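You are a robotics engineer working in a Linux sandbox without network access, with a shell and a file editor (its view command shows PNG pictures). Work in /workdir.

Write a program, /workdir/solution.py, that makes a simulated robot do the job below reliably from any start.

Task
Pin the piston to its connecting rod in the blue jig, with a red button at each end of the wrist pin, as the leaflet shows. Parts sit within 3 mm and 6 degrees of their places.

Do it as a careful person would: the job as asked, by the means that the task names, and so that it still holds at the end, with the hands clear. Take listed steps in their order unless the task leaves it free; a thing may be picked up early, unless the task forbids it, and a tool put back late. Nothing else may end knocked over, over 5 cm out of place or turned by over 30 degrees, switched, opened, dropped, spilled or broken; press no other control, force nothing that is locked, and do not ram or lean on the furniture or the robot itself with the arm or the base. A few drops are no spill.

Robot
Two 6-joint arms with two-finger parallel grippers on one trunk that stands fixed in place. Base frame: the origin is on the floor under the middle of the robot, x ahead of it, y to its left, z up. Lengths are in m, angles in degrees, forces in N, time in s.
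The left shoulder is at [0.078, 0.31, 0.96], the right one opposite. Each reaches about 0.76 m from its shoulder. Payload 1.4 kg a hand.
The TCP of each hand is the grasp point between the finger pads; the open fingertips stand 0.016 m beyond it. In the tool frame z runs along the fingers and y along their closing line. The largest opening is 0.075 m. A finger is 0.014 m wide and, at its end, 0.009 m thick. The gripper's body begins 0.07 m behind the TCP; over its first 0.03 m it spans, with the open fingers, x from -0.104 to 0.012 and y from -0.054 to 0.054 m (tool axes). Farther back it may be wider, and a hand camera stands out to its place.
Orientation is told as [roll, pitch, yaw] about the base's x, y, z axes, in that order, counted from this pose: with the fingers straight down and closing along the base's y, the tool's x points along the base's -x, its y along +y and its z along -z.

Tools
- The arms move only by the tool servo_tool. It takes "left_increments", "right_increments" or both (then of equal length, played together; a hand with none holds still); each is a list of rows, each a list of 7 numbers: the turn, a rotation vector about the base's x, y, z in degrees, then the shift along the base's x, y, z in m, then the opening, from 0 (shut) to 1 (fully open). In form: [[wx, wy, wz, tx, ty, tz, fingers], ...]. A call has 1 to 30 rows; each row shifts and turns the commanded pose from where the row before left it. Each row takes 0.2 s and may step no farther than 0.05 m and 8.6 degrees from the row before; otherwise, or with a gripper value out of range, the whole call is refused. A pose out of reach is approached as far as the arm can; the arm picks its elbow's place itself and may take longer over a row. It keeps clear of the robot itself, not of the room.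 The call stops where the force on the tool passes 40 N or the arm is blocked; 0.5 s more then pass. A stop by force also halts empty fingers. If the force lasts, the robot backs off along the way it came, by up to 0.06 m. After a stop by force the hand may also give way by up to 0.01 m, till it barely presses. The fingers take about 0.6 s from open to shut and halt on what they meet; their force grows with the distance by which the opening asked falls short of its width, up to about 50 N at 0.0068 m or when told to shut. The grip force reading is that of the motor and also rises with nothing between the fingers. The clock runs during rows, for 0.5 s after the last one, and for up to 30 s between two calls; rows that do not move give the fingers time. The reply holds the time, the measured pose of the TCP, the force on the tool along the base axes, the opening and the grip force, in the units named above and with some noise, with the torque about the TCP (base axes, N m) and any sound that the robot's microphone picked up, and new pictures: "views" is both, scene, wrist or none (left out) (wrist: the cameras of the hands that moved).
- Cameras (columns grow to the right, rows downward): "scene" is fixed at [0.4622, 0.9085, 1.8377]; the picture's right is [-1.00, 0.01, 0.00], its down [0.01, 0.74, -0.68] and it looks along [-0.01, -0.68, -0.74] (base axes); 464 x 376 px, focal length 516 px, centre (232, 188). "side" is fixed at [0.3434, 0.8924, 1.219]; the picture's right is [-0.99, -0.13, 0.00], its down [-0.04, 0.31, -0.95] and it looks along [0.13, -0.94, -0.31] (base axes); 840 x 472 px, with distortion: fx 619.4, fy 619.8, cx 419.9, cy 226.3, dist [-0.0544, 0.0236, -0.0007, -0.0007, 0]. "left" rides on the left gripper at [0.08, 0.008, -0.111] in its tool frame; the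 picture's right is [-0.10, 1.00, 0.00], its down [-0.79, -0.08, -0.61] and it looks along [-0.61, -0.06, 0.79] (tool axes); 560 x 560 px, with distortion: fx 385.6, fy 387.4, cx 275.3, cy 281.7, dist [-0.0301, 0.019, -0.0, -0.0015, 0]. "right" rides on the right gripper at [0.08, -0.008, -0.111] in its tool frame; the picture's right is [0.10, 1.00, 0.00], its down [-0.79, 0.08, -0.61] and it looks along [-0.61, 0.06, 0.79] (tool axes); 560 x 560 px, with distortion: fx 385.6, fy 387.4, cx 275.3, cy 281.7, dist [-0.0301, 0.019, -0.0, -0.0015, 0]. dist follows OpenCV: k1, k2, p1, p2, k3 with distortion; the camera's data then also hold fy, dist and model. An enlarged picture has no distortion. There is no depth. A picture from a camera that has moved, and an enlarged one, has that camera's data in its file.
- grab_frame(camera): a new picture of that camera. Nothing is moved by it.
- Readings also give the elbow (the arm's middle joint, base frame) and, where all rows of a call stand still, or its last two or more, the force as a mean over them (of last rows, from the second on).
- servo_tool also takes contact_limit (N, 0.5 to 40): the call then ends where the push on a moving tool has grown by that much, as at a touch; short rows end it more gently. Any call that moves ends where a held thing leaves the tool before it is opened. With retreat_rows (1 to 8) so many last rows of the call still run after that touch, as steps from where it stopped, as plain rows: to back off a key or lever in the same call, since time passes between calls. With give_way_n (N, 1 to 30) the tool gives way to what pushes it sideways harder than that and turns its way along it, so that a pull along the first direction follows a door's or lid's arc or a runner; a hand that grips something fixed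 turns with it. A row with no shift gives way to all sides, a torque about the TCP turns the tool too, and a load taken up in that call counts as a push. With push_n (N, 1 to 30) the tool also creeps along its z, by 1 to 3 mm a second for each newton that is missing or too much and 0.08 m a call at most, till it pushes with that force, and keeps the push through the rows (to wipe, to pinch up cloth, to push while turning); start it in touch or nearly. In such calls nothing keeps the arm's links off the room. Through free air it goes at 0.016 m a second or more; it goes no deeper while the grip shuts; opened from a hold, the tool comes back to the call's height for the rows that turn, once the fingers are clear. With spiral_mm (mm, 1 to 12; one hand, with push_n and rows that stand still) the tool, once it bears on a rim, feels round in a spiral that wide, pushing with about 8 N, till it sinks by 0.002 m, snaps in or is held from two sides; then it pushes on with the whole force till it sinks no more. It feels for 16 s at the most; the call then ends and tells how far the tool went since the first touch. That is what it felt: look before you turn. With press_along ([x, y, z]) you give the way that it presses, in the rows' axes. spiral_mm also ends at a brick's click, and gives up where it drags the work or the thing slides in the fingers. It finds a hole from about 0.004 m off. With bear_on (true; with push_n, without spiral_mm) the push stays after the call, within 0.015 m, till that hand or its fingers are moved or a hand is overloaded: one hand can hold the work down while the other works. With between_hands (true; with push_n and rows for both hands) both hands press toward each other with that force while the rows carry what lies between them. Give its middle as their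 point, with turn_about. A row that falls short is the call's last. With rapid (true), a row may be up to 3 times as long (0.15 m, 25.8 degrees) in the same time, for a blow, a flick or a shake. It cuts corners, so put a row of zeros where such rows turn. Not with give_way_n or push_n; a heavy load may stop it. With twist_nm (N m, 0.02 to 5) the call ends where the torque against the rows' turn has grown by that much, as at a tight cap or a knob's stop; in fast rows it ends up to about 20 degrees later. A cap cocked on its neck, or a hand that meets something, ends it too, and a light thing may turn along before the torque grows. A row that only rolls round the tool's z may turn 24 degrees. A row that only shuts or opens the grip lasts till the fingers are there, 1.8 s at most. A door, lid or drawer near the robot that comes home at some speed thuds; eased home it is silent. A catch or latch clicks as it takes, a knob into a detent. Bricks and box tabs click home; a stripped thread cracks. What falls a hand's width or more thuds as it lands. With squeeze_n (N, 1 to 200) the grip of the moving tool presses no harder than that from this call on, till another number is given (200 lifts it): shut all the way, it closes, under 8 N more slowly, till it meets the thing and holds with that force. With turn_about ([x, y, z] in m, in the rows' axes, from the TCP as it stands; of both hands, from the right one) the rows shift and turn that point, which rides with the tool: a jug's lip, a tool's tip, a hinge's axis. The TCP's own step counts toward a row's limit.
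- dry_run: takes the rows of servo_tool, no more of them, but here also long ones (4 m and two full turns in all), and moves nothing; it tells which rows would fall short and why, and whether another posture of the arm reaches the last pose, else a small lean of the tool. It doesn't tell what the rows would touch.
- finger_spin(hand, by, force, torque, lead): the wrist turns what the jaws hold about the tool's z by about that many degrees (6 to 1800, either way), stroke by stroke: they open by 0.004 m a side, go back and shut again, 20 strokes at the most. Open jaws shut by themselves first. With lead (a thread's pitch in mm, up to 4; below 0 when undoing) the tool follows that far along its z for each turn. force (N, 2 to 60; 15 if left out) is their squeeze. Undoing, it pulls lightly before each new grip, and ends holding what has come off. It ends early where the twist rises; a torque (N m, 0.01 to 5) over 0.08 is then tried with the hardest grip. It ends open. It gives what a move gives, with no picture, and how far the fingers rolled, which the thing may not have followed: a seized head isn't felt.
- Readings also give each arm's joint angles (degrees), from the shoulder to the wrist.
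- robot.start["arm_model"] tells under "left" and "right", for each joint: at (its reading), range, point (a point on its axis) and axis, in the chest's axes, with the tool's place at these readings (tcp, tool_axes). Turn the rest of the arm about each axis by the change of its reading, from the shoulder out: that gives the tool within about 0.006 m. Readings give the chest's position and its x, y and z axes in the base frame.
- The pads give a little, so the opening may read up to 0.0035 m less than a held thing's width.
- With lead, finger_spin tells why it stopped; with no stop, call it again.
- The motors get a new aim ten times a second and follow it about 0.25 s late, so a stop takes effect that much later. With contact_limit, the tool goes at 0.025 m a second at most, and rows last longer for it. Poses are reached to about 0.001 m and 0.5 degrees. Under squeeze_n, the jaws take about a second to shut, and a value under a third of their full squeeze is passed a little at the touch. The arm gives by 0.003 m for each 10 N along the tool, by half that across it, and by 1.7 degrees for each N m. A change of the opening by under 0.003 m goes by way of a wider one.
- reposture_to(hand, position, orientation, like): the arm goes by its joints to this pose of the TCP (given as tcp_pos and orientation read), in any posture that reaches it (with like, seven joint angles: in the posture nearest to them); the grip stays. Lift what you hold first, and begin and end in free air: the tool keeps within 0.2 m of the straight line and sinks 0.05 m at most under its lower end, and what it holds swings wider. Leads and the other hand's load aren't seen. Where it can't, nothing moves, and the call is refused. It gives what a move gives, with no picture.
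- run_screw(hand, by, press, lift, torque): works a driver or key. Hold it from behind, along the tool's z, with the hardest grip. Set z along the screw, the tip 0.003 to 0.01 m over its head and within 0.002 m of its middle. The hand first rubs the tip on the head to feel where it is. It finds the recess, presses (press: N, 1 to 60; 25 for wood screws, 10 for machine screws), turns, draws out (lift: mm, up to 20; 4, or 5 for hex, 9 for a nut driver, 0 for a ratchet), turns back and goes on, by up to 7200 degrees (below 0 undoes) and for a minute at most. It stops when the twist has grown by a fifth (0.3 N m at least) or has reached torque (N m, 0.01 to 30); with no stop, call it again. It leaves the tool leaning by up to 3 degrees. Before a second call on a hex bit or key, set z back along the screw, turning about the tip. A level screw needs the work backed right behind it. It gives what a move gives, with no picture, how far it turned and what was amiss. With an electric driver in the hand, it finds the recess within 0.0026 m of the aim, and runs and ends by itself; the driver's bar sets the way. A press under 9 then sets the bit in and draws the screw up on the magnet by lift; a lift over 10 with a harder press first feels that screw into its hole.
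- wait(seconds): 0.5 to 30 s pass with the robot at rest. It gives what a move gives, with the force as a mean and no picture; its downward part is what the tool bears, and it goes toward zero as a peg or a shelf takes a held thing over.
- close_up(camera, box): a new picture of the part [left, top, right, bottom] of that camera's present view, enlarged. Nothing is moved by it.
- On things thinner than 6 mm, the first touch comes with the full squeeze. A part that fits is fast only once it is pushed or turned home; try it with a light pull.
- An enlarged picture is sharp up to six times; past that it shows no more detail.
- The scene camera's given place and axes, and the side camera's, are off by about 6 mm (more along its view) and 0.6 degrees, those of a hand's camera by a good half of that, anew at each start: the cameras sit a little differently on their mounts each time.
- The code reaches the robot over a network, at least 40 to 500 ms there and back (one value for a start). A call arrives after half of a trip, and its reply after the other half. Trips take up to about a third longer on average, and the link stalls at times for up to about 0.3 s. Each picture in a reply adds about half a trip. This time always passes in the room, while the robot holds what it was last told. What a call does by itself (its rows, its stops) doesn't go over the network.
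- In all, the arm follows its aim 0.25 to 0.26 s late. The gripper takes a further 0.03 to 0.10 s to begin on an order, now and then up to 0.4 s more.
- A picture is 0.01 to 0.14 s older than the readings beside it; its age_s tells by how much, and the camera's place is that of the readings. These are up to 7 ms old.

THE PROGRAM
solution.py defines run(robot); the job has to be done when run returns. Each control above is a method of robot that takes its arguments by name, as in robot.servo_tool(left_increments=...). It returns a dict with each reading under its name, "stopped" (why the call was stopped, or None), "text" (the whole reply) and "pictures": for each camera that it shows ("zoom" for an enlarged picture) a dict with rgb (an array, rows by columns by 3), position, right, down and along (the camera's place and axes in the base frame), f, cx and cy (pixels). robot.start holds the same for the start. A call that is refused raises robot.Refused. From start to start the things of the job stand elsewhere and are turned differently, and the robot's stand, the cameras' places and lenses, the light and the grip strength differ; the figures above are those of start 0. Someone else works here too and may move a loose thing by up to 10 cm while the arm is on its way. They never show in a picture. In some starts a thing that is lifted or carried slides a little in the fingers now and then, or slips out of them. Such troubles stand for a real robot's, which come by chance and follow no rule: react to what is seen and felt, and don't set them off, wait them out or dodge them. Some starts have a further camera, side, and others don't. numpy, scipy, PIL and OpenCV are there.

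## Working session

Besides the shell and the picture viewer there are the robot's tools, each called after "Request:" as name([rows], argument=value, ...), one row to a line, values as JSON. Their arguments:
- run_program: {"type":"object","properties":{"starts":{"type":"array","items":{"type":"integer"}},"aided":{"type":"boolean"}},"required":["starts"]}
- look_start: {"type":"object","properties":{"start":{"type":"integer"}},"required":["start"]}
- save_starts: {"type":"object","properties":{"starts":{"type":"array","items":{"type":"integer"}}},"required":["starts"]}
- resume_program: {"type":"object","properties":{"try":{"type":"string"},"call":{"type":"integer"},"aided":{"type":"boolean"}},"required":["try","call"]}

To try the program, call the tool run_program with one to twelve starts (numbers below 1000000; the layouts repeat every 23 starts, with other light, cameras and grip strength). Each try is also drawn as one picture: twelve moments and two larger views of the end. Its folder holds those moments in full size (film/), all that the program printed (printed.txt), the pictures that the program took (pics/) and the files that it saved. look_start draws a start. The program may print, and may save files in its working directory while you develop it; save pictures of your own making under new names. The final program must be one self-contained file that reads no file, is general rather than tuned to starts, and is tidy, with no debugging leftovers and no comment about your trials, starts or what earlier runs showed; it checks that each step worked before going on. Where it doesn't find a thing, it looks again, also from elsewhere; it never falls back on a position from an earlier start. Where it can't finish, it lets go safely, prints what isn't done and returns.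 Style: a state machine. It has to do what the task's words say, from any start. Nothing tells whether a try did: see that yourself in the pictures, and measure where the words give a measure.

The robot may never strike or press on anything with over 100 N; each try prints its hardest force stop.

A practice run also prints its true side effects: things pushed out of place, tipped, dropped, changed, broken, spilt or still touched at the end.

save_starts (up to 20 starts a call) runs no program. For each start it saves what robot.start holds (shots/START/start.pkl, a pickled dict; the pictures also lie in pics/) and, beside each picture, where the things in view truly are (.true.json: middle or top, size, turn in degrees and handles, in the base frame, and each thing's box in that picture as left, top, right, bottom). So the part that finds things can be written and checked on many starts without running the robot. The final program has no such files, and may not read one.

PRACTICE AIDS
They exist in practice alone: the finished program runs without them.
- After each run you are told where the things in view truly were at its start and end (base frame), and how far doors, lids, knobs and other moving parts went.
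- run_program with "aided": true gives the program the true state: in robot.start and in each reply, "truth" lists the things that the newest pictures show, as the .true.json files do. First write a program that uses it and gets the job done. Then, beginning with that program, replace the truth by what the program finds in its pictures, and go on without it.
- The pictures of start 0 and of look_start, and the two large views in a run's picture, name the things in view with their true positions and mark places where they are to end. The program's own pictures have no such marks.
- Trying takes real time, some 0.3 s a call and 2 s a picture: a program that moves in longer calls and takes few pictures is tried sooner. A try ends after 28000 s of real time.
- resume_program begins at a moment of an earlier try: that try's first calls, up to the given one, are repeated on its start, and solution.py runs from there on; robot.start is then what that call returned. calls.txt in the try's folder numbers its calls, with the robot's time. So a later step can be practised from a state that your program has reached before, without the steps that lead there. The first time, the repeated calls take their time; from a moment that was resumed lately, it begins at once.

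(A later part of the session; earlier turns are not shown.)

View /workdir/pics/a.png

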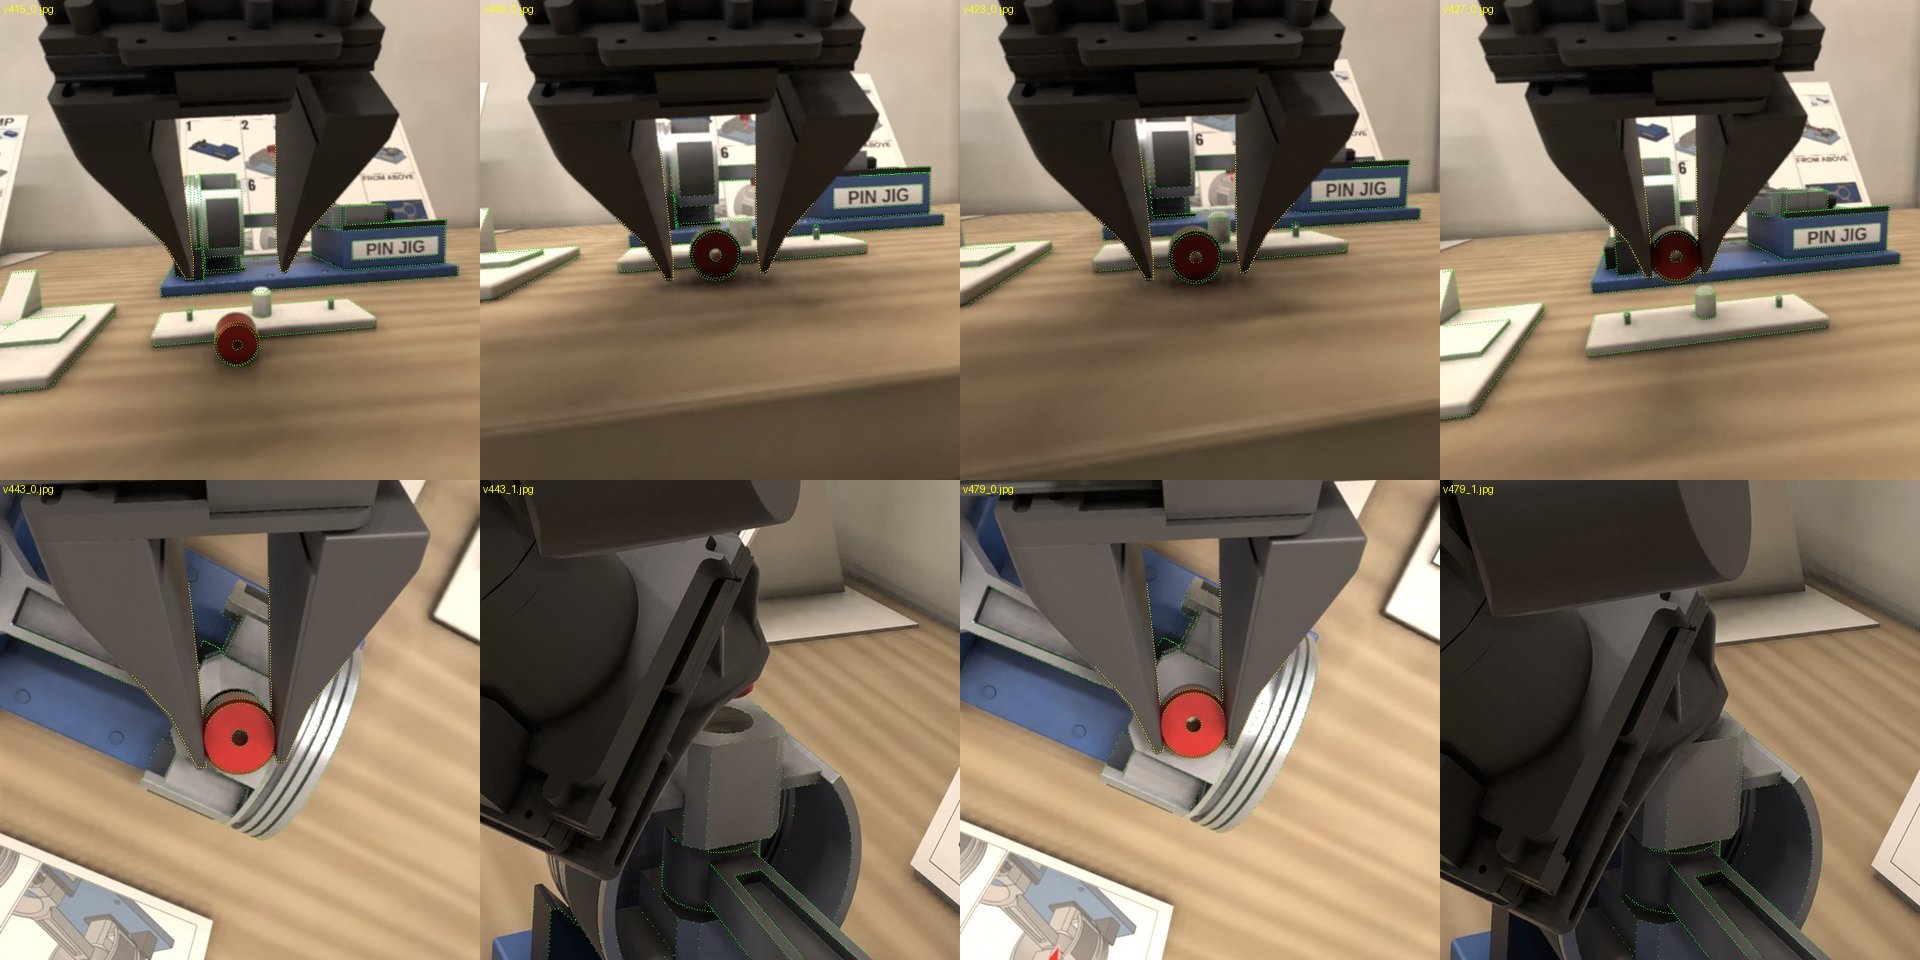

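```bash
cd /workdir && wc -l src/* && cat dev/mk.sh && cat src/10_geom.py src/20_shapes.py
```

```text
  220 src/10_geom.py
   94 src/20_shapes.py
  364 src/30_fit.py
  134 src/35_find.py
   80 src/40_kin.py
  178 src/45_arm.py
  309 src/50_world.py
  242 src/60_plan.py
  418 src/70_job.py
 2039 total
#!/bin/bash
# mk.sh 'json options'  -> dev build;  mk.sh final -> clean build
cd /workdir
if [ "$1" = final ]; then cat src/[0-9]*.py > solution.py; else cat src/[0-9]*.py dev/wrap.py > solution.py; echo "${1:-{\}}" > dev/opt.json; fi
python3 -m py_compile solution.py && echo built $(wc -l < solution.py) $(cat dev/opt.json)
import copy
import functools
import itertools

import cv2
import numpy as np
from scipy import ndimage
from scipy.spatial.distance import cdist
from scipy.spatial.transform import Rotation

MM = 1e-3
X, Y, Z = np.eye(3)


class Setback(Exception):
    """A step did not go as meant."""


# ---------------------------------------------------------------- poses

def unit(v):
    return v / np.maximum(np.linalg.norm(v, axis=-1, keepdims=True), 1e-12)


def turn(axis, degrees):
    return cv2.Rodrigues(unit(np.asarray(axis, float)) * np.radians(degrees))[0]


def rotvec(R):
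    return Rotation.from_matrix(R).as_rotvec()


def square_up(R):
    u, _, vt = np.linalg.svd(R)
    return u @ vt


def pose(p=(0, 0, 0), R=None):
    T = np.eye(4)
    T[:3, 3] = p
    if R is not None:
        T[:3, :3] = R
    return T


def inv(T):
    return pose(-T[:3, :3].T @ T[:3, 3], T[:3, :3].T)


def apply(T, points):
    return np.asarray(points) @ T[:3, :3].T + T[:3, 3]


def moved(T, step):
    """T shifted by step[:3] and turned by step[3:] about its own origin."""
    step = np.r_[step, np.zeros(6 - len(step))]
    return pose(T[:3, 3] + step[:3], cv2.Rodrigues(step[3:])[0] @ T[:3, :3])


def gap(A, B):
    """The step that takes pose A to pose B."""
    return np.r_[B[:3, 3] - A[:3, 3], rotvec(B[:3, :3] @ A[:3, :3].T)]


def swing(a, b):
    """The smallest rotation that takes direction a to direction b."""
    axis = np.cross(a, b)
    if np.linalg.norm(axis) < 1e-9:
        return np.eye(3) if a @ b > 0 else turn(np.cross(a, [0.6, 0.48, 0.64]), 180)
    return turn(axis, np.degrees(np.arctan2(np.linalg.norm(axis), a @ b)))


def angle(a, b):
    return np.degrees(np.arccos(np.clip(unit(a) @ unit(b), -1, 1)))


def heading(v):
    return np.degrees(np.arctan2(v[1], v[0]))


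def wrap(degrees, period=360):
    return (degrees + period / 2) % period - period / 2


def spread(shift_mm, turn_degrees):
    """A covariance of a pose from its standard deviations."""
    return np.diag(np.r_[np.ones(3) * shift_mm * MM, np.radians(np.ones(3) * turn_degrees)] ** 2)


def hinged(cov, lever):
    """The same covariance for an origin that lies at lever from the centre of the turns."""
    J = np.eye(6)
    J[:3, 3:] = np.cross(np.eye(3), lever).T
    return J @ cov @ J.T


# ---------------------------------------------------------------- shapes

def circle(r, n=48, centre=(0, 0), span=None):
    a = np.arange(n) * 2 * np.pi / n if span is None else np.radians(np.linspace(*span, n))
    return np.c_[centre[0] + r * np.cos(a), centre[1] + r * np.sin(a)]


def rectangle(x0, x1, y0, y1, r=0.0):
    if r == 0:
        return np.array([[x1, y1], [x0, y1], [x0, y0], [x1, y0]], float)
    corners = rectangle(x0 + r, x1 - r, y0 + r, y1 - r)
    return np.vstack([circle(r, 4, c, (90 * i, 90 * i + 90)) for i, c in enumerate(corners)])


def ring(outline, level, axis=2):
    return np.insert(np.asarray(outline, float), axis, level, axis=1)


class Shape:
    """Edges for matching pictures and convex solids for hiding and clearance. Built in mm."""

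    def __init__(self, skin=-0.3):
        self.skin = skin * MM
        self.edge_list, self.solid_list, self.corner_list = [], [], []

    def loft(self, rings, edges=True, solid=True):
        P = np.array(rings, float) * MM
        Q = np.roll(P, -1, 1)
        area = np.cross(P[0] - P[0].mean(0), Q[0] - P[0].mean(0)).sum(0)
        sign = np.sign(area @ (P[-1].mean(0) - P[0].mean(0)))
        sides = unit(sign * np.cross(Q[1:] - P[:-1], P[1:] - Q[:-1]))
        cap = np.broadcast_to(unit(sign * area), (1, *P.shape[1:]))
        N = np.concatenate([-cap, sides, cap])
        if edges:
            for group in ((P, Q, N[:-1], N[1:]), (P[:-1], P[1:], np.roll(sides, 1, 1), sides)):
                self.edge_list.append(np.stack(group, -2).reshape(-1, 4, 3))
        if solid:
            normals = np.vstack([N[0, :1], N[-1, :1], sides.reshape(-1, 3)])
            self.solid_list.append(np.c_[normals, (P.reshape(-1, 3) @ normals.T).max(0)])
            self.corner_list.append(P.reshape(-1, 3))
        return self

    def prism(self, outline, low, high, axis=2, **flags):
        return self.loft([ring(outline, low, axis), ring(outline, high, axis)], **flags)

    def box(self, x0, x1, y0, y1, z0, z1, r=0.0, **flags):
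        if r == 0:
            return self.prism(rectangle(x0, x1, y0, y1), z0, z1, **flags)
        steps = [(r * (1 - np.sin(a)), r * (1 - np.cos(a))) for a in np.radians([5, 30, 60, 90])]
        levels = [(i, z0 + h) for i, h in steps] + [(i, z1 - h) for i, h in steps[::-1]]
        rings = [ring(rectangle(x0 + i, x1 - i, y0 + i, y1 - i, r - i), z) for i, z in levels]
        i = 0.45 * r
        return self.loft(rings, solid=False).box(x0 + i, x1 - i, y0 + i, y1 - i, z0 + i, z1 - i, edges=False)

    def lathe(self, profile, centre=(0, 0), axis=2, n=48, **flags):
        return self.loft([ring(circle(r, n, centre), h, axis) for r, h in profile], **flags)

    def line(self, points, normals, closed=True):
        """An outline drawn on a face."""
        P = np.array(points, float) * MM
        N = np.broadcast_to(normals, P.shape)
        E = np.stack([P, np.roll(P, -1, 0), N, 0 * N], 1)
        self.edge_list.append(E if closed else E[:-1])
        return self

    def done(self):
        E = np.concatenate(self.edge_list)
        self.a, self.b, self.n1, self.n2 = E.transpose(1, 0, 2)
        self.drawn = ~self.n2.any(1)
        self.crease = (self.n1 * self.n2).sum(1) < np.cos(np.radians(33))
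        self.planes = np.vstack(self.solid_list)
        self.firsts = np.cumsum([0] + [len(s) for s in self.solid_list[:-1]])
        self.corners = np.vstack(self.corner_list)
        self.middle = (self.corners.min(0) + self.corners.max(0)) / 2
        self.radius = np.linalg.norm(self.corners - self.middle, axis=1).max()
        return self

    def facing(self, eye):
        """The edges that would show from the eye if nothing stood before them."""
        sight = unit(eye - (self.a + self.b) / 2)
        front1, front2 = (self.n1 * sight).sum(1), (self.n2 * sight).sum(1)
        return np.flatnonzero(np.where(self.drawn, front1 > 0.15, ((front1 > 0) != (front2 > 0)) | self.crease & (front1 > 0)))

    def distance(self, points):
        """A lower bound of the distance to the solids; negative inside."""
        d = points @ self.planes[:, :3].T - self.planes[:, 3]
        return np.maximum.reduceat(d, self.firsts, 1).min(1)

    def hides(self, points, eye, skin=0.15 * MM):
        """Whether the solids, shrunk by skin, stand between each point and the eye."""
        ray = eye - points
        along = np.clip(((self.middle - points) * ray).sum(1) / (ray * ray).sum(1), 0, 1)
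        near = np.linalg.norm(points + along[:, None] * ray - self.middle, axis=1) < self.radius - min(skin, 0)
        hidden = np.zeros(len(points), bool)
        if near.any():
            planes = self.planes.astype(np.float32)
            a = points[near].astype(np.float32) @ planes[:, :3].T - (planes[:, 3] - np.float32(skin))
            b = (self.planes[:, :3] @ eye - self.planes[:, 3] + skin).astype(np.float32)
            with np.errstate(divide='ignore', invalid='ignore'):
                t = a / (a - b)
            enter = np.maximum.reduceat(np.where(a > 0, np.where(b > 0, 2, t), 0), self.firsts, 1)
            leave = np.minimum.reduceat(np.where((b > 0) & (a <= 0), t, 1), self.firsts, 1)
            hidden[near] = (enter < leave).any(1)
        return hidden


class Balls:
    """A rough shape made of balls (x, y, z, radius; in m)."""

    skin = 0.0

    def __init__(self, balls):
        self.centres, self.radii = balls[:, :3], balls[:, 3]
        self.middle = self.centres.mean(0)
        self.radius = (np.linalg.norm(self.centres - self.middle, axis=1) + self.radii).max()

    def distance(self, points):
        return (np.linalg.norm(points[:, None] - self.centres, axis=2) - self.radii).min(1)

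    def hides(self, points, eye, skin):
        ray, offset = points - eye, self.centres - eye
        square = (ray * ray).sum(1, keepdims=True)
        along = np.clip(ray @ offset.T / square, 0, 1)
        return ((offset ** 2).sum(1) - along * (2 * ray @ offset.T - along * square) < self.radii ** 2).any(1)


# ---------------------------------------------------------------- the things (mm)

def piston_shape():
    """Origin on the pin's bore; x from crown to skirt, z along the bore."""
    s = Shape().lathe([(50.2, -38.2), (51, -37.4), (51, -18.6)], axis=0, n=72)
    for x in (-33.6, -32.2, -29.1, -27.7, -24.9, -21.0):
        s.line(ring(circle(51, 72), x, 0), ring(circle(1, 72), 0, 0))
    boss = [(-18.6, -19.1), (13.3, -19.1), (19.2, -13.2), (19.2, 13.2), (13.3, 19.1), (-18.6, 19.1)]
    for g in (1, -1):
        s.prism(boss, g * 13.1, g * 49.8)
        s.line(ring(circle(12.2), g * 49.8), g * Z).line(ring(circle(12.2), g * 13.1), -g * Z)
        outer, inner = (g * circle(r, 17, span=(-39.8, 39.8)) for r in (51, 46.4))
        s.prism(np.vstack([outer, inner[::-1]]), -18.6, 20.9, axis=0, solid=False)
        for k in range(0, 16, 4):
            s.prism([*outer[k:k + 5:2], 1.003 * inner[k + 4], 1.003 * inner[k]], -18.6, 20.9, axis=0, edges=False)
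        arc = g * circle(51, 13, span=(-28, 28))
        patch = np.vstack([ring(arc, -14.1, 0), ring(arc[::-1], 17, 0)])
        s.line(patch, unit(patch * [0, 1, 1]))
        for h in (1, -1):
            s.box(-18.6, 12.8, h * 19.1, h * 40, g * 26.4, g * 30.9)
    return s.done()


def rod_shape():
    """Origin in the middle of the small end; x towards the big end, z along the bores."""
    s = Shape().lathe([(15.9, -12), (17.2, -10.7), (17.2, 10.7), (15.9, 12)])
    side = np.vstack([circle(37, 12, span=(0, 55)), [(21, 44), (-21, 44)], circle(37, 12, span=(125, 180))])
    s.prism(np.vstack([side[:-1], -side[:-1]]) + [145.4, 0], -12, 12, solid=False)
    s.lathe([(37, -12), (37, 12)], centre=(145.4, 0), n=24, edges=False).box(124.4, 166.4, -44, 44, -12, 12, edges=False)
    flank = np.array([(12, 9), (100.3, 12.8), (118, 24.9)])
    s.prism(np.vstack([flank, flank[::-1] * [1, -1]]), -7.3, 7.3, solid=False)
    for part in (flank[:2], flank[1:]):
        s.prism(np.vstack([part, part[::-1] * [1, -1]]), -7.3, 7.3, edges=False)
    for g in (1, -1):
        for outline in (circle(12.2), circle(13.6), circle(28.1, 64, (145.4, 0))):
            s.line(ring(outline, g * 12), g * Z)
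        s.line(ring([(26, -5.3), (98, -8.6), (98, 8.6), (26, 5.3)], g * 7.3), g * Z)
        s.lathe([(6, 166.4), (6, 174)], centre=(g * 36, 0), axis=0, n=6, edges=False)
    return s.done()


def plug_shape(radius, half, chamfer, hole):
    s = Shape().lathe([(radius - chamfer, -half), (radius, chamfer - half), (radius, half - chamfer), (radius - chamfer, half)])
    return s.line(ring(circle(hole), half), Z).line(ring(circle(hole), -half), -Z).done()


def add_seat(s, top):
    """The pads and V-blocks on which the piston lies."""
    s.box(-19.3, 23.6, -20.7, 20.7, top, top + 2.8).box(-38, -19.8, -14.9, 14.9, top, top + 1.5)
    for g in (1, -1):
        s.prism([(g * 21.2, top), (g * 53.4, top), (g * 53.4, top + 30.1), (g * 50.6, top + 30.1)], -37.6, -20.1, axis=0)
    return s


def jig_shape():
    """Origin under the peg; x towards the platform for the big end."""
    s = add_seat(Shape().box(-59.3, 233.4, -61.3, 61.3, 0, 12.2, 1.5), 12.2)
    s.box(-49.5, -38.7, -29.5, 29.5, 12.2, 34.5, 1.5).box(117.6, 226.5, -51.4, 51.4, 12.2, 51.4, 1)
    for g in (1, -1):
        s.box(117.6, 226.5, g * 47.6, g * 51.3, 51.4, 57)
    s.lathe([(1.95, 15), (1.95, 23.1), (1.15, 23.9)], n=16)
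    return s.line(ring(rectangle(127, 217.3, 21.5, 39.8), -51.4, 1), -Y).done()


def cradle_shape():
    return add_seat(Shape().box(-49.2, 34.4, -57.2, 57.2, 0, 7.6, 1.5), 7.6).done()


def strip_shape():
    s = Shape().box(-68.6, 68.6, -20.9, 20.9, 0, 7.6, 1.5).lathe([(6.5, 7.6), (6.5, 21), (4.2, 22.7)], n=24)
    for x in (-47.8, 47.8):
        s.lathe([(1.9, 7.6), (1.9, 15), (1, 16)], centre=(x, 0), n=12)
    return s.done()


FINGER = np.array([(15, -4.7, 7.1, -0.25, 2.65), (-11.4, -28.8, 7.2, 0.8, 7.3), (-28, -42.2, 7.3, 1.5, 14.2),
                   (-45, -72, 8, 2, 26), (-61, -94, 8, 2, 26)])  # z, from x, to x, inner and outer face


@functools.lru_cache(maxsize=32)
def hand_shape(width):
    """The gripper in its tool frame; only the outline of the fingers' ends is matched."""
    s, h = Shape(skin=-1.5), width / 2
    for g in (1, -1):
        rings = [ring(rectangle(x0, x1, g * (h + inner), g * (h + outer)), z) for z, x0, x1, inner, outer in FINGER]
        s.loft(rings[:3], solid=False)
        for k in range(len(rings) - 1):
            s.loft(rings[k:k + 2], edges=False)
    s.edge_list = [E[E[:, :2, 2].max(1) > FINGER[2, 0] * MM + 1e-6] for E in s.edge_list]
    s.box(-98, 10, -h - 22, h + 22, -70, -55, edges=False).box(-104, 12, -54, 54, -100, -70, edges=False).done()
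    s.crease[:] = False
    return s
```

```bash
cd /workdir && cat src/40_kin.py src/45_arm.py
```

```text
# ---------------------------------------------------------------- kinematics

class Chain:
    """The six live joints of an arm: a turret, three parallel hinges and two crossed wrist axes."""

    def __init__(self, start, side):
        model = start['arm_model'][side]
        limits = np.radians(model['range'])
        self.live = np.flatnonzero(limits[:, 1] > limits[:, 0])
        self.limits = limits[self.live]
        chest = pose(start['chest position'], np.array(start['chest axes']).T)
        self.points = apply(chest, np.array(model['point'])[self.live])
        self.axes = unit(np.array(model['axis'])[self.live] @ chest[:3, :3].T)
        self.tool = chest @ pose(model['tcp'], square_up(np.array(model['tool_axes']).T))
        self.tool, self.points, self.axes = self.forward(-np.radians(model['at'])[self.live])
        self.axes = np.round(self.axes)
        self.points[1:, 1] = self.points[0, 1]
        self.points[4:] = self.points[5]
        self.wrist = apply(inv(self.tool), self.points[5])

    def forward(self, q):
        """The tool's pose and each joint's point and axis."""
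        T, points, axes = np.eye(4), [], []
        for point, axis, a in zip(self.points, self.axes, q):
            points.append(apply(T, point))
            axes.append(T[:3, :3] @ axis)
            R = cv2.Rodrigues(axis * a)[0]
            T = T @ pose(point - R @ point, R)
        return T @ self.tool, np.array(points), np.array(axes)

    def inverse(self, T):
        """Joint angles for one or many poses, and their margin: degrees from a limit, or steps of 2.2 mm from full stretch."""
        wrist = T[..., :3, :3] @ self.wrist + T[..., :3, 3]
        out = wrist - self.points[0]
        yaw = np.arctan2(out[..., 1], out[..., 0])
        back = Rotation.from_rotvec(-np.multiply.outer(yaw.ravel(), Z)).as_matrix().reshape(*yaw.shape, 3, 3)
        R, roll = back @ T[..., :3, :3] @ self.tool[:3, :3].T, self.axes[5]
        sign = np.cross(roll, self.axes[4])[2]
        v, u = sign * R @ roll, sign * roll @ R
        pitch = np.arctan2(-v[..., 0], -v[..., 2]) % (2 * np.pi)
        flat = (self.points - self.points[0]) @ [1j, 0, 1]
        upper, fore, hand = np.diff(flat[1:5])
        span = out[..., 2] + 1j * np.hypot(out[..., 0], out[..., 1]) - hand * np.exp(1j * pitch) - flat[1]
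        bend = np.arccos(np.clip((abs(span) ** 2 - abs(upper) ** 2 - abs(fore) ** 2) / abs(2 * upper * fore), -1, 1))
        elbow = bend + np.angle(upper / fore)
        shoulder = np.angle(span / (upper + fore * np.exp(1j * elbow)))
        q = np.stack([yaw * self.axes[0, 2], shoulder, elbow, pitch - shoulder - elbow, np.arccos(np.clip(sign * v @ roll, -1, 1)),
                      np.arctan2(-u @ np.cross(roll, Z), u[..., 2])], -1)
        room = np.minimum(q - self.limits[:, 0], self.limits[:, 1] - q).min(-1)
        room = np.degrees(np.minimum(room, np.pi / 2 - abs(q[..., 4] - np.pi / 2) - 0.25))
        return q, np.minimum(room, (abs(upper) + abs(fore) - abs(span) - 3 * MM) / (2.2 * MM))


class Joints(Node):
    """The tool's pose by the joint readings q and their unknown offsets."""

    def __init__(self, arm, parent):
        super().__init__(np.zeros(6), None, parent)
        self.q, self.forward = np.zeros(6), functools.lru_cache(maxsize=32)(arm.forward)

    @property
    def state(self):
        return self.forward(tuple(self.q + self.owner.value))

    @property
    def local(self):
        return self.state[0]

    def step(self, change):
        self.value = self.value + change

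    def towards(self, value):
        return value - self.value

    def slopes(self, points, directions):
        base = self.parent.T
        places, axes = apply(base, self.state[1]), self.state[2] @ base[:3, :3].T
        return np.cross(points, directions) @ axes.T - directions @ np.cross(axes, places).T


# ---------------------------------------------------------------- an arm

PLAY = np.radians([0.18, 0.95, 0.49, 0.5, 0.36, 0.28])  # how far the aim has to lead a joint to overcome its friction
SHAKE = np.outer(np.linspace(2.3, 0.85, 12) * (-1) ** np.arange(12), PLAY * [1, 1, -1, -1, 1, 1])  # dies away in the middle of that play
LEVERS = np.array([0.55, 0.55, 0.55, 0.4, 0.35, 0.33])  # roughly how far the hand goes for each radian
STIFFNESS = np.array([80, 80, 80, 10, 10, 10.0])  # N m per radian
SLACK = spread(1.3, 0.2)
FULL_OPENING = 75.0


def tool(p, course, lean):
    """A hand's pose: fingers down, then leaned (below 0: pointing ahead) and turned to a course."""
    return pose(p, turn(Z, course) @ turn(Y, lean) @ np.diag([-1.0, 1, -1]))


def camera_pose(picture):
    return pose(picture['position'], square_up(np.c_[picture['right'], picture['down'], picture['along']]))


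def string(a, b, radius, count):
    return np.c_[np.linspace(a, b, count), np.full(count, radius)]


@functools.lru_cache(maxsize=32)
def hand_balls(width):
    """Points and balls on the gripper, its camera and the wrist, in the tool frame."""
    h, balls = width / 2, []
    for z in (16, 11, 5.7, -1, -9, -18, -27, -36, -46, -54, -61):
        back, inner, outer = (np.interp(z, (-61, -46, 5.7, 16), row) for row in ((-98, -94, -33, -9), (2, 2, 0.5, 0), (26, 26, 9, 9)))
        balls += [(x, g * (h + y), z, 0) for g in (1, -1) for y in (inner, outer) for x in np.linspace(back, 6.5, 2 + int(-back / 16))]
    balls += [(x, y, -62, 7) for x in np.linspace(-92, 4, 7) for y in np.linspace(-h - 16, h + 16, 5)]
    balls += [(x, y, -85, 16) for x in np.linspace(-90, -2, 5) for y in (-40, 0, 40)]
    return np.vstack([balls, string((20, 0, -118), (70, 0, -118), 7, 5), string((88, -8, -118), (88, 8, -118), 12, 2),
                      string((-44, 0, -120), (-44, 0, -185), 34, 3)]) * MM


class Arm:
    """One arm: where its hand truly is, and how to move it despite its soft, sticky joints."""

    def __init__(self, robot, belief, side):
        self.robot, self.belief, self.side, self.chain = robot, belief, side, Chain(robot.start, side)
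        self.base = Node(pose())
        self.joints = Joints(self.chain, self.base)
        self.hand = Node(pose(), None, self.joints)
        self.camera = Node(pose(), None, self.hand)
        belief.reset(self.base, spread(2.5, 0.2))
        belief.reset(self.joints, np.diag(np.radians([0.7, 1.2, 1.8, 2, 1.8, 2]) ** 2))
        belief.reset(self.hand, SLACK)
        belief.reset(self.camera, spread(3, 0.45))
        self.held, self.bearing, self.tint, self.mount, self.samples = None, False, None, pose(), 0
        self.read(robot.start)
        self.read_picture(robot.start['pictures'][side])
        self.camera.value = self.mount
        self.aim, self.bias, self.opening = self.q, np.zeros(6), FULL_OPENING

    @property
    def q(self):
        return self.joints.q

    @property
    def touching(self):
        return abs(self.force[2] + (self.held.kind.weight if self.bearing else 0)) > 2.8 or np.linalg.norm(self.force[:2]) > 12

    def read(self, reply):
        self.width, self.force = reply[self.side + '_width'] / MM, np.array(reply[self.side + '_contact_force'])
        self.leaning = any(self.side in line and 'leant' in line for line in reply.get('text', '').splitlines())
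        self.hand.shape = hand_shape(round(2 * self.width) / 2)
        self.fresh, self.free = True, False
        self.arrive(np.radians(reply[self.side + '_joint angles'])[self.chain.live])

    def read_picture(self, picture):
        """The camera's place in a picture tells the joints' positions with less noise than their readings."""
        camera = camera_pose(picture)
        if self.fresh:
            self.fresh, self.samples = False, self.samples + 1
            self.mount = moved(self.mount, gap(self.mount, inv(self.chain.forward(self.q)[0]) @ camera) / self.samples)
        q = self.chain.inverse(camera @ inv(self.mount))[0]
        self.learn(self.q - q)
        self.arrive(q)

    def learn(self, miss):
        """Let the aim lead the joints by more where they have stayed short of it in free air."""
        if self.free:
            excess = self.bias + 0.8 * miss
            self.bias = np.clip(excess, -0.008, 0.008)
            self.aim = self.aim - (excess - self.bias)

    def arrive(self, q):
        """The farther the joints have gone, the less is known of how the arm and its load hang."""
        keep, self.joints.q = np.exp(-abs(q - self.q).sum() / 0.5), q
        self.hand.value = moved(pose(), keep * gap(pose(), self.hand.value))
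        load = 1 + self.held.kind.weight / 2 if self.held else 1
        self.belief.loosen(self.hand, (1 - keep ** 2) * load * SLACK + spread(0.15, 0.025), keep)
        self.belief.loosen(self.joints, (1 - keep ** 2) * np.radians(0.06) ** 2 * np.eye(6))
        self.belief.loosen(self.camera, spread(0.03, 0.005))
        if self.held:
            self.belief.loosen(self.held, (1 - keep ** 2) * hinged(spread([2, 0.1, 2], [0.4, 2, 0.4]), self.held.value[:3, 3]))

    def solve(self, T):
        """The joint readings that put the hand at T, and their margin (degrees)."""
        q, margin = self.chain.inverse(inv(self.base.T) @ T @ inv(self.hand.value))
        return q - self.joints.value, margin

    def pose_at(self, q):
        return self.base.T @ self.chain.forward(q + self.joints.value)[0] @ self.hand.value

    def link_balls(self, q):
        points = apply(self.base.T, self.chain.forward(q + self.joints.value)[1])
        return np.vstack([string(points[1], points[2], 0.05, 5)[1:], string(points[2], points[3], 0.045, 6), string(points[3], points[4], 0.042, 3)])

    def balls(self, q, width=None):
        balls = hand_balls(round(self.width if width is None else width))
        return np.vstack([np.c_[apply(self.pose_at(q), balls[:, :3]), balls[:, 3]], self.link_balls(q)])

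    def give(self, q, force, point):
        """How far the aim has to lead the joints to exert a force at a point of the tool frame."""
        T, points, axes = self.chain.forward(q + self.joints.value)
        return np.cross(axes, apply(T, point) - points) @ force / STIFFNESS

    def lead(self, q):
        """The lead at which the joints would rest at q without friction."""
        if not self.bearing:
            return self.bias
        return self.bias + self.give(q, self.held.kind.weight * Z, apply(self.held.value, self.held.kind.balance))

    def drive(self, aims, opening=None):
        self.opening = self.opening if opening is None else opening
        aims = np.clip(aims, *(self.chain.limits + np.radians([0.5, -0.5])).T)
        poses, rows = [self.chain.forward(q)[0] for q in (self.aim, *aims)], []
        for step in map(gap, poses, poses[1:]):
            parts = 1 + int(max(np.linalg.norm(step[:3]) / 0.048, np.linalg.norm(step[3:]) / 0.145))
            rows += [[*np.degrees(step[3:] / parts).tolist(), *(step[:3] / parts).tolist(), float(self.opening / FULL_OPENING)]] * parts
        for last in range(len(rows) % 30 or 30, len(rows) + 1, 30):
            reply = self.robot.servo_tool(**{self.side + '_increments': rows[max(last - 30, 0):last]}, give_way_n=30)
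            self.read(reply)
            if reply['stopped'] or 'out of reach' in reply['text']:
                self.aim = self.q + (self.bias if reply['stopped'] else self.lead(self.q))
                raise Setback(f"the {self.side} arm was stopped: {reply['stopped'] or 'out of reach'}")
        self.aim = aims[-1]

    def follow(self, stations, pace=30.0, opening=None, force=None, point=(0, 0, 0)):
        """Go smoothly through joint positions at up to pace mm a row, and shake off the joints' friction at the end.

        With a force the hand is expected to touch something, and presses on it at a point of the tool frame."""
        stations = np.array([self.q, *stations])
        marks = np.r_[0, np.cumsum(np.linalg.norm(np.diff(stations, axis=0) * LEVERS, axis=1) + 1e-9)]
        part = np.linspace(0, 1, 3 + int(1.5 * marks[-1] / (pace * MM)))
        path = np.stack([np.interp(marks[-1] * part ** 2 * (3 - 2 * part), marks, joint) for joint in stations.T], 1)
        push = 0 if force is None else self.give(path[-1], np.asarray(force, float), point)
        way, aims = np.zeros(6), []
        for last, q in zip(path, path[1:]):
            way = np.clip(way + (q - last) / np.radians(0.3), -1, 1)
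            aims.append(q + self.lead(q) + way * PLAY)
        rest = path[-1] + self.lead(path[-1]) + push
        self.drive([*aims, *(rest + SHAKE), rest], opening)
        miss = path[-1] - self.q
        if self.leaning or force is None and self.touching and np.linalg.norm(miss * LEVERS) > 0.025:
            self.drive(aims[len(aims) // 2:][::-1])
            raise Setback(f'the {self.side} arm has met something')
        self.free = force is None and not self.touching
        self.learn(miss)

    def nudge(self, T, force=None, point=(0, 0, 0)):
        """A short, exact move of the hand to T."""
        q, margin = self.solve(T)
        if margin < 0:
            raise Setback(f'the {self.side} arm cannot reach its aim')
        self.follow([q], 8, force=force, point=point)

    def press(self, force, point=(0, 0, 0)):
        """Exert a force from where the hand stands."""
        self.follow([self.q], force=force, point=point)

    def set_fingers(self, width):
        """Work the fingers while the arm stays as it is."""
        self.drive([self.q + self.lead(self.q) + 0.03 * (-1) ** k * PLAY for k in range(8)], width)
```

```bash
cd /workdir && cat src/50_world.py
```

```text
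# ---------------------------------------------------------------- the workplace

TABLE = 0.73
REGION = np.array([(0.2, -0.55), (0.8, 0.6)])  # the part of the table that the arms can touch
REACH = 0.69
PLINTH = (0.16, 0.93)  # front and top of the plate on which the arms stand
CELL = 0.01
SURVEYS = [[(0.36, 0.18, 1.02, -25, -28), (0.47, 0.29, 0.98, -85, -22), (0.34, 0.07, 0.99, 35, -22), (0.26, 0.11, 1.0, -20, 0),
            (0.28, 0.26, 1.02, 0, -12)],
           [(0.40, 0.10, 1.00, -15, -20), (0.42, 0.33, 1.00, -60, -15), (0.38, 0.14, 0.99, 55, -15), (0.27, 0.08, 0.98, -10, -5),
            (0.27, 0.36, 1.0, -10, 0)]]
REST = (0.24, 0.33, 1.01, 0, -12)  # these are the left hand's; the right hand's are their mirror images


def stance(arm, x, y, z, course, lean):
    g = 1 if arm.side == 'left' else -1
    return tool((x, g * y, z), g * course, lean)


def level(T, z=TABLE):
    return pose([*T[:2, 3], z], turn(Z, heading(T[:3, 0])))


class Thing(Node):
    def __init__(self, kind, T):
        super().__init__(T, kind.shape)
        self.kind, self.fitted, self.missing = kind, False, False


class Ground:
    """Where the table is bare, and how far each place is from things that are not known by name."""

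    def __init__(self, views, things):
        self.size = np.rint((REGION[1] - REGION[0]) / CELL).astype(int) + 1
        cells = lattice(*REGION, CELL, TABLE)
        seen = np.array([view.sees(cells, things) for view in views])
        self.bare = (seen & self.wood(views, cells)).any(0).reshape(self.size)
        self.bare = ndimage.binary_opening(self.bare, np.ones((2, 2)))
        covered = self.footprints(things)
        self.bare |= covered
        on_table = self.footprint(cells[ndimage.binary_opening(self.bare, iterations=2).ravel()])
        solid = seen.any(0).reshape(self.size) & ~self.bare & ~ndimage.binary_dilation(covered) & np.maximum.accumulate(on_table, 0)
        solid = ndimage.binary_opening(solid, np.ones((2, 2)))
        self.open = on_table.any(1, keepdims=True) & np.maximum.accumulate(self.bare[::-1], 0)[::-1]
        self.clutter = ndimage.binary_dilation(ndimage.binary_opening(solid, np.ones((3, 3))))
        self.covered = seen.any(0).reshape(self.size) & ~self.bare
        depth, layers = ndimage.distance_transform_edt(solid), []
        for k in range(32):
            points = cells[solid.ravel()] + k * CELL * Z
            solid[solid] = ~(np.array([view.sees(points) for view in views]) & self.wood(views, points)).any(0)
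            layers.append(solid & (k < 10 + 1.5 * depth))
        self.wall = REGION[0, 1] + CELL * ((self.bare.sum(0) > 5).argmax() - 0.5)
        self.room = (ndimage.distance_transform_edt(~np.stack(layers, 2)) - 0.5) * CELL

    @staticmethod
    def wood(views, points):
        return np.array([view.sample(view.colour('wood'), view.project(points)) > 0.5 for view in views])

    def index(self, points):
        return np.moveaxis((points - [*REGION[0], TABLE]) / CELL, -1, 0)

    def footprint(self, points):
        mask = np.zeros(self.size, np.uint8)
        return cv2.fillConvexPoly(mask, cv2.convexHull(np.rint(self.index(points)[1::-1].T).astype(np.int32)), 1) > 0

    def footprints(self, things):
        return np.any([self.footprint(apply(t.T, t.shape.corners)) for t in things], 0)

    def read(self, grid, points):
        return ndimage.map_coordinates(grid.astype(float), self.index(points)[:grid.ndim], order=1, mode='nearest')

    def distance(self, points):
        """How far the points are from clutter, from the wall at the table's right end and from the plinth."""
        return np.min([self.read(self.room, points), points[:, 1] - self.wall, (points[:, ::2] - PLINTH).max(1)], 0)


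class World:
    """The arms and the things on the table, kept up to date with the hands' cameras."""

    def __init__(self, robot):
        self.robot, self.belief = robot, Belief()
        self.arms = [Arm(robot, self.belief, side) for side in ('left', 'right')]
        self.things, self.ground = [], None

    def other(self, arm):
        return self.arms[arm is self.arms[0]]

    def all(self, kind):
        return [thing for thing in self.things if thing.kind is kind]

    @property
    def jig(self):
        return self.all(JIG)[0]

    def add(self, kind, T):
        thing = Thing(kind, T)
        self.things.append(thing)
        self.set_down(thing, T)
        return thing

    def set_down(self, thing, T, doubt=spread([8, 8, 3], 5)):
        thing.parent, thing.value = None, level(T) if thing.kind.levels else T
        self.belief.reset(thing, spread([30, 30, 0.2], [0.05, 0.05, 10]) if thing.kind.levels else doubt)

    def take(self, arm, thing, seen, grip):
        """The fingers have shut on a thing that was seen at a pose, and have drawn it straight between them."""
        T, closing = inv(arm.hand.T) @ seen, grip[:3, 1]
        middle = apply(T, grip[:3, 3])
        R = swing(T[:3, :3] @ closing, Y) @ T[:3, :3]
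        thing.parent, thing.value = arm.hand, pose(middle * [1, 0, 1] - R @ grip[:3, 3], R)
        self.belief.reset(thing, hinged(spread([2, 0.6, 2], [1.5, 4, 1.5]), thing.value[:3, 3]))
        arm.held, arm.bearing = thing, True

    def doubt(self, part):
        """Allow for a part having slid in the fingers or been nudged."""
        for thing in self.things:
            if thing.parent is not None:
                self.belief.loosen(thing, hinged(spread([1, 0.15, 1], [0.4, 2, 0.4]), thing.value[:3, 3]))
            elif thing is part:
                self.belief.loosen(thing, spread([1.5, 1.5, 0.3], 1.5))
            elif thing.fitted:
                self.belief.loosen(thing, spread([0.3, 0.3, 0.1], 0.3))

    def forget(self, thing):
        self.things.remove(thing)
        self.belief.drop(thing)

    def picture(self, arm, focus=None, radius=0.085):
        """A view from the arm's camera, enlarged about a point if one is given."""
        other = self.other(arm)
        screens = [arm.hand, other.hand, Node(pose(), Balls(other.balls(other.q)[-23:] + [0, 0, 0, 0.004]))]
        if focus is None:
            picture = self.robot.grab_frame(camera=arm.side)['pictures'][arm.side]
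            arm.read_picture(picture)
            return View(picture, arm.camera, screens, arm.tint)
        lens = self.robot.start['pictures'][arm.side]
        q, size = apply(inv(arm.camera.T), focus), np.array(lens['rgb'].shape[1::-1])
        half = np.clip(lens['f'] * radius / q[2], size.min() / 10, size.min() / 2)
        centre = np.clip([lens['cx'], lens['cy']] + lens['f'] * q[:2] / q[2], half, size - half)
        box = np.rint([*(centre - half), *(centre + half)]).astype(int).tolist()
        picture = self.robot.close_up(camera=arm.side, box=box)['pictures']['zoom']
        arm.read_picture(picture)
        return View(picture, arm.camera, screens, arm.tint, (focus, 1.25 * radius))

    def cells(self, kind, others, low=REGION[0], high=REGION[1]):
        """The places between low and high where a thing of this kind could lie."""
        table = lattice(np.maximum(low, REGION[0]), np.minimum(high, REGION[1]), kind.pitch, TABLE)
        cells = [table]
        for stand in others if not kind.levels else ():
            near = table[np.linalg.norm(table - apply(stand.T, stand.shape.middle), axis=1) < stand.shape.radius]
            cells += [near[stand.distance(near + (z - 1) * MM * Z) < 0] + z * MM * Z for z in stand.kind.levels]
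        cells = np.vstack(cells)
        for thing in others:
            core = cells + kind.heights.mean() * Z
            near = np.flatnonzero(np.linalg.norm(core - apply(thing.T, thing.shape.middle), axis=1) < thing.shape.radius)
            cells = np.delete(cells, near[thing.distance(core[near]) < (-0.007 if thing.kind.levels else 0.004)], 0)
        around = cells[:, None] + ring(circle(min(kind.shape.radius, 0.06) + 0.012, 10), 0)
        ground = self.ground
        allowed = ground.open & ~ground.clutter if kind in (PIN, BUTTON) else ndimage.binary_dilation(ground.open, np.ones((1, 11)))
        within_reach = cdist(cells[:, :2], [arm.chain.points[0, :2] for arm in self.arms]).min(1) < REACH
        return cells[within_reach & (ground.read(ground.covered, around).mean(1) < 0.6) & (ground.read(allowed, cells) > 0.5)]

    # ------------------------------------------------------------ the survey

    def snapshot(self, arm):
        """A view that stays valid when the arm has moved on."""
        view = self.picture(arm)
        hand = Node(arm.hand.value, arm.hand.shape, arm.joints.under(arm.base))
        self.belief.reset(hand, SLACK)
        view.camera, view.screens = arm.camera.under(hand), [hand] + [screen.frozen() for screen in view.screens[1:]]
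        if arm.tint is None:
            arm.tint = view.tint
            self.belief.fit([view], [hand])
        return view

    def sight_jig(self, views):
        """Find the jig in single views, as the cameras' places are only roughly known at first."""
        belief, cells = self.belief, lattice(*REGION, JIG.pitch, TABLE)
        sights = [(quality, inv(view.camera.T) @ T, view) for view in views
                  for quality, T in [find([view], JIG, cells, doubt=spread([10, 10, 15], 3), count=2)] if quality]
        sights.sort(key=lambda sight: -sight[0])
        if not sights or sights[0][0] < 0.45:
            raise Setback('the jig was not seen')
        jig = self.add(JIG, sights[0][2].camera.T @ sights[0][1])
        prior = belief.save()
        for quality, T, view in sights:
            before, tries = belief.save(), []
            for aligned in (False, True):
                if aligned:
                    belief.align(jig, view.camera, T)
                tries.append((agreement(belief.fit([view], [jig], prior=before if aligned else None), 0.05), belief.save()))
                belief.restore(before)
                if tries[0][0] > max(quality, 0.6):
                    break
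            belief.restore(max(tries + [(0.6, before)], key=lambda t: t[0])[1])
        belief.fit(views, [jig], prior=prior)
        return prior

    def take_stock(self, views):
        """Find the things that are missing from the list in the views of a survey."""
        belief = self.belief
        if self.things:
            prior = belief.save()
            for view in views:
                self.correct([view])
            belief.P = prior[1]
            for thing in self.correct(views, prior):
                if not thing.fitted and thing.kind is not JIG:
                    self.forget(thing)
            prior = None
        else:
            prior = self.sight_jig(views)
        for kinds in ((STRIP, ROD, PISTON, CRADLE), (BUTTON, BUTTON, PIN)):
            self.ground = Ground(views, self.things)
            for kind in kinds:
                if len(self.all(kind)) < kinds.count(kind):
                    quality, T = find(views, kind, self.cells(kind, self.things), self.things)
                    if quality > 0.54:
                        self.add(kind, T)
            belief.fit(views, self.things, self.things, prior=prior and belief.extended(prior))
            prior = None
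        self.ground = Ground(views, self.things)
        for view in views:
            belief.drop(view.screens[0])

    # ------------------------------------------------------------ keeping track

    def correct(self, views, prior=None):
        """Fit all things to the views; returns those that are plainly not where they were thought to be."""
        belief, bodies, astray = self.belief, list(self.things), []
        before = belief.save()
        while True:
            if prior or len(views) == 1:
                outlines = belief.fit(views, bodies, self.things, prior=prior)
            else:
                for view in sorted(views, key=lambda view: any(view.camera.parent is thing.parent for thing in self.things)):
                    belief.fit([view], bodies, self.things, reaches=(9, 4))
                outlines = belief.fit(views, bodies, self.things, reaches=(5, 3), prior=before)
            for body in bodies:
                own = [o for o in outlines if o.body is body]
                body.shown, body.quality = sum(o.share for o in own), agreement(own)
                if body.parent:
                    body.quality = min([body.quality] + [o.agreement() + 0.05 for o in own if o.share > 0.3])
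                body.missing &= body.quality < 0.6
            doubtful = [b for b in bodies if b.shown > 0.25 and b.quality < (0.6 if b.parent else 0.42)]
            worst = min(doubtful, key=lambda b: b.quality - bool(b.parent), default=None)
            if worst is None:
                return astray
            belief.restore(before)
            bodies.remove(worst)
            astray.append(worst)

    def retrace(self, thing, views):
        """Look for a thing that has moved, first close by and then farther off."""
        belief, before, tries = self.belief, self.belief.save(), []
        for sag, slide in itertools.product((0, 12, -12, 25, -25, 40, -40), (0, 0.009, 0.018)) if thing.parent else [(0, 0)]:
            if thing.parent:
                thing.value = pose(-slide * thing.parent.T[2, :3] * [1, 0, 1], turn(Y, sag)) @ thing.value
            belief.loosen(thing, hinged(spread([4, 0.5, 4], [2, 7, 2]), thing.value[:3, 3]) if thing.parent else spread(4, 7))
            quality = agreement(belief.fit(views, [thing], self.things), 0.05)
            tries.append((quality * (hue(views, thing, thing.kind, ()) > 0.4), belief.save()))
            belief.restore(before)
            if tries[-1][0] > 0.66:
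                break
        quality, state = max(tries, key=lambda t: t[0])
        if quality > 0.53:
            belief.restore(state)
            return True
        if thing.parent or thing.fitted:
            return False
        others = [t for t in self.things if t is not thing]
        quality, T = find(views, thing.kind, self.cells(thing.kind, others, thing.p[:2] - 0.13, thing.p[:2] + 0.13), others)
        if quality < 0.52:
            return False
        self.set_down(thing, T)
        belief.fit(views, [thing], self.things)
        return True

    def likeliest(self, thing, poses, views):
        """Put a thing at that one of some poses which the views bear out best."""
        def support(T):
            thing.value = T
            outlines = [o for o in (Outline(view, thing, self.things) for view in views) if len(o) >= 8]
            for o in outlines:
                o.search(3 * o.grain)
            return sum(o.share * (o.agreement() - 0.5) for o in outlines)

        self.set_down(thing, max(poses, key=support), spread([0.5, 0.5, 1.5], 1))

    def look(self, *views):
        """Bring the state up to date; returns the things that were not found."""
        before, astray = self.belief.save(), self.correct(views)
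        for held in [thing for thing in astray if thing.parent]:
            self.belief.restore(before)
            held.missing = not self.retrace(held, [view for view in views if view.camera.parent is held.parent])
            if held.missing:
                return [held]
            astray = self.correct(views)
        if any(thing.parent or thing.kind is JIG for thing in astray):
            for arm in self.arms:
                self.belief.loosen(arm.hand, 9 * SLACK)
            for thing in self.things:
                self.belief.loosen(thing, spread([1.5, 1.5, 0.3], 0.3))
            astray = self.correct(views)
        for thing in astray:
            thing.missing = thing.parent is None and thing.kind is not JIG and not self.retrace(thing, views)
        return [thing for thing in astray if thing.missing]
```

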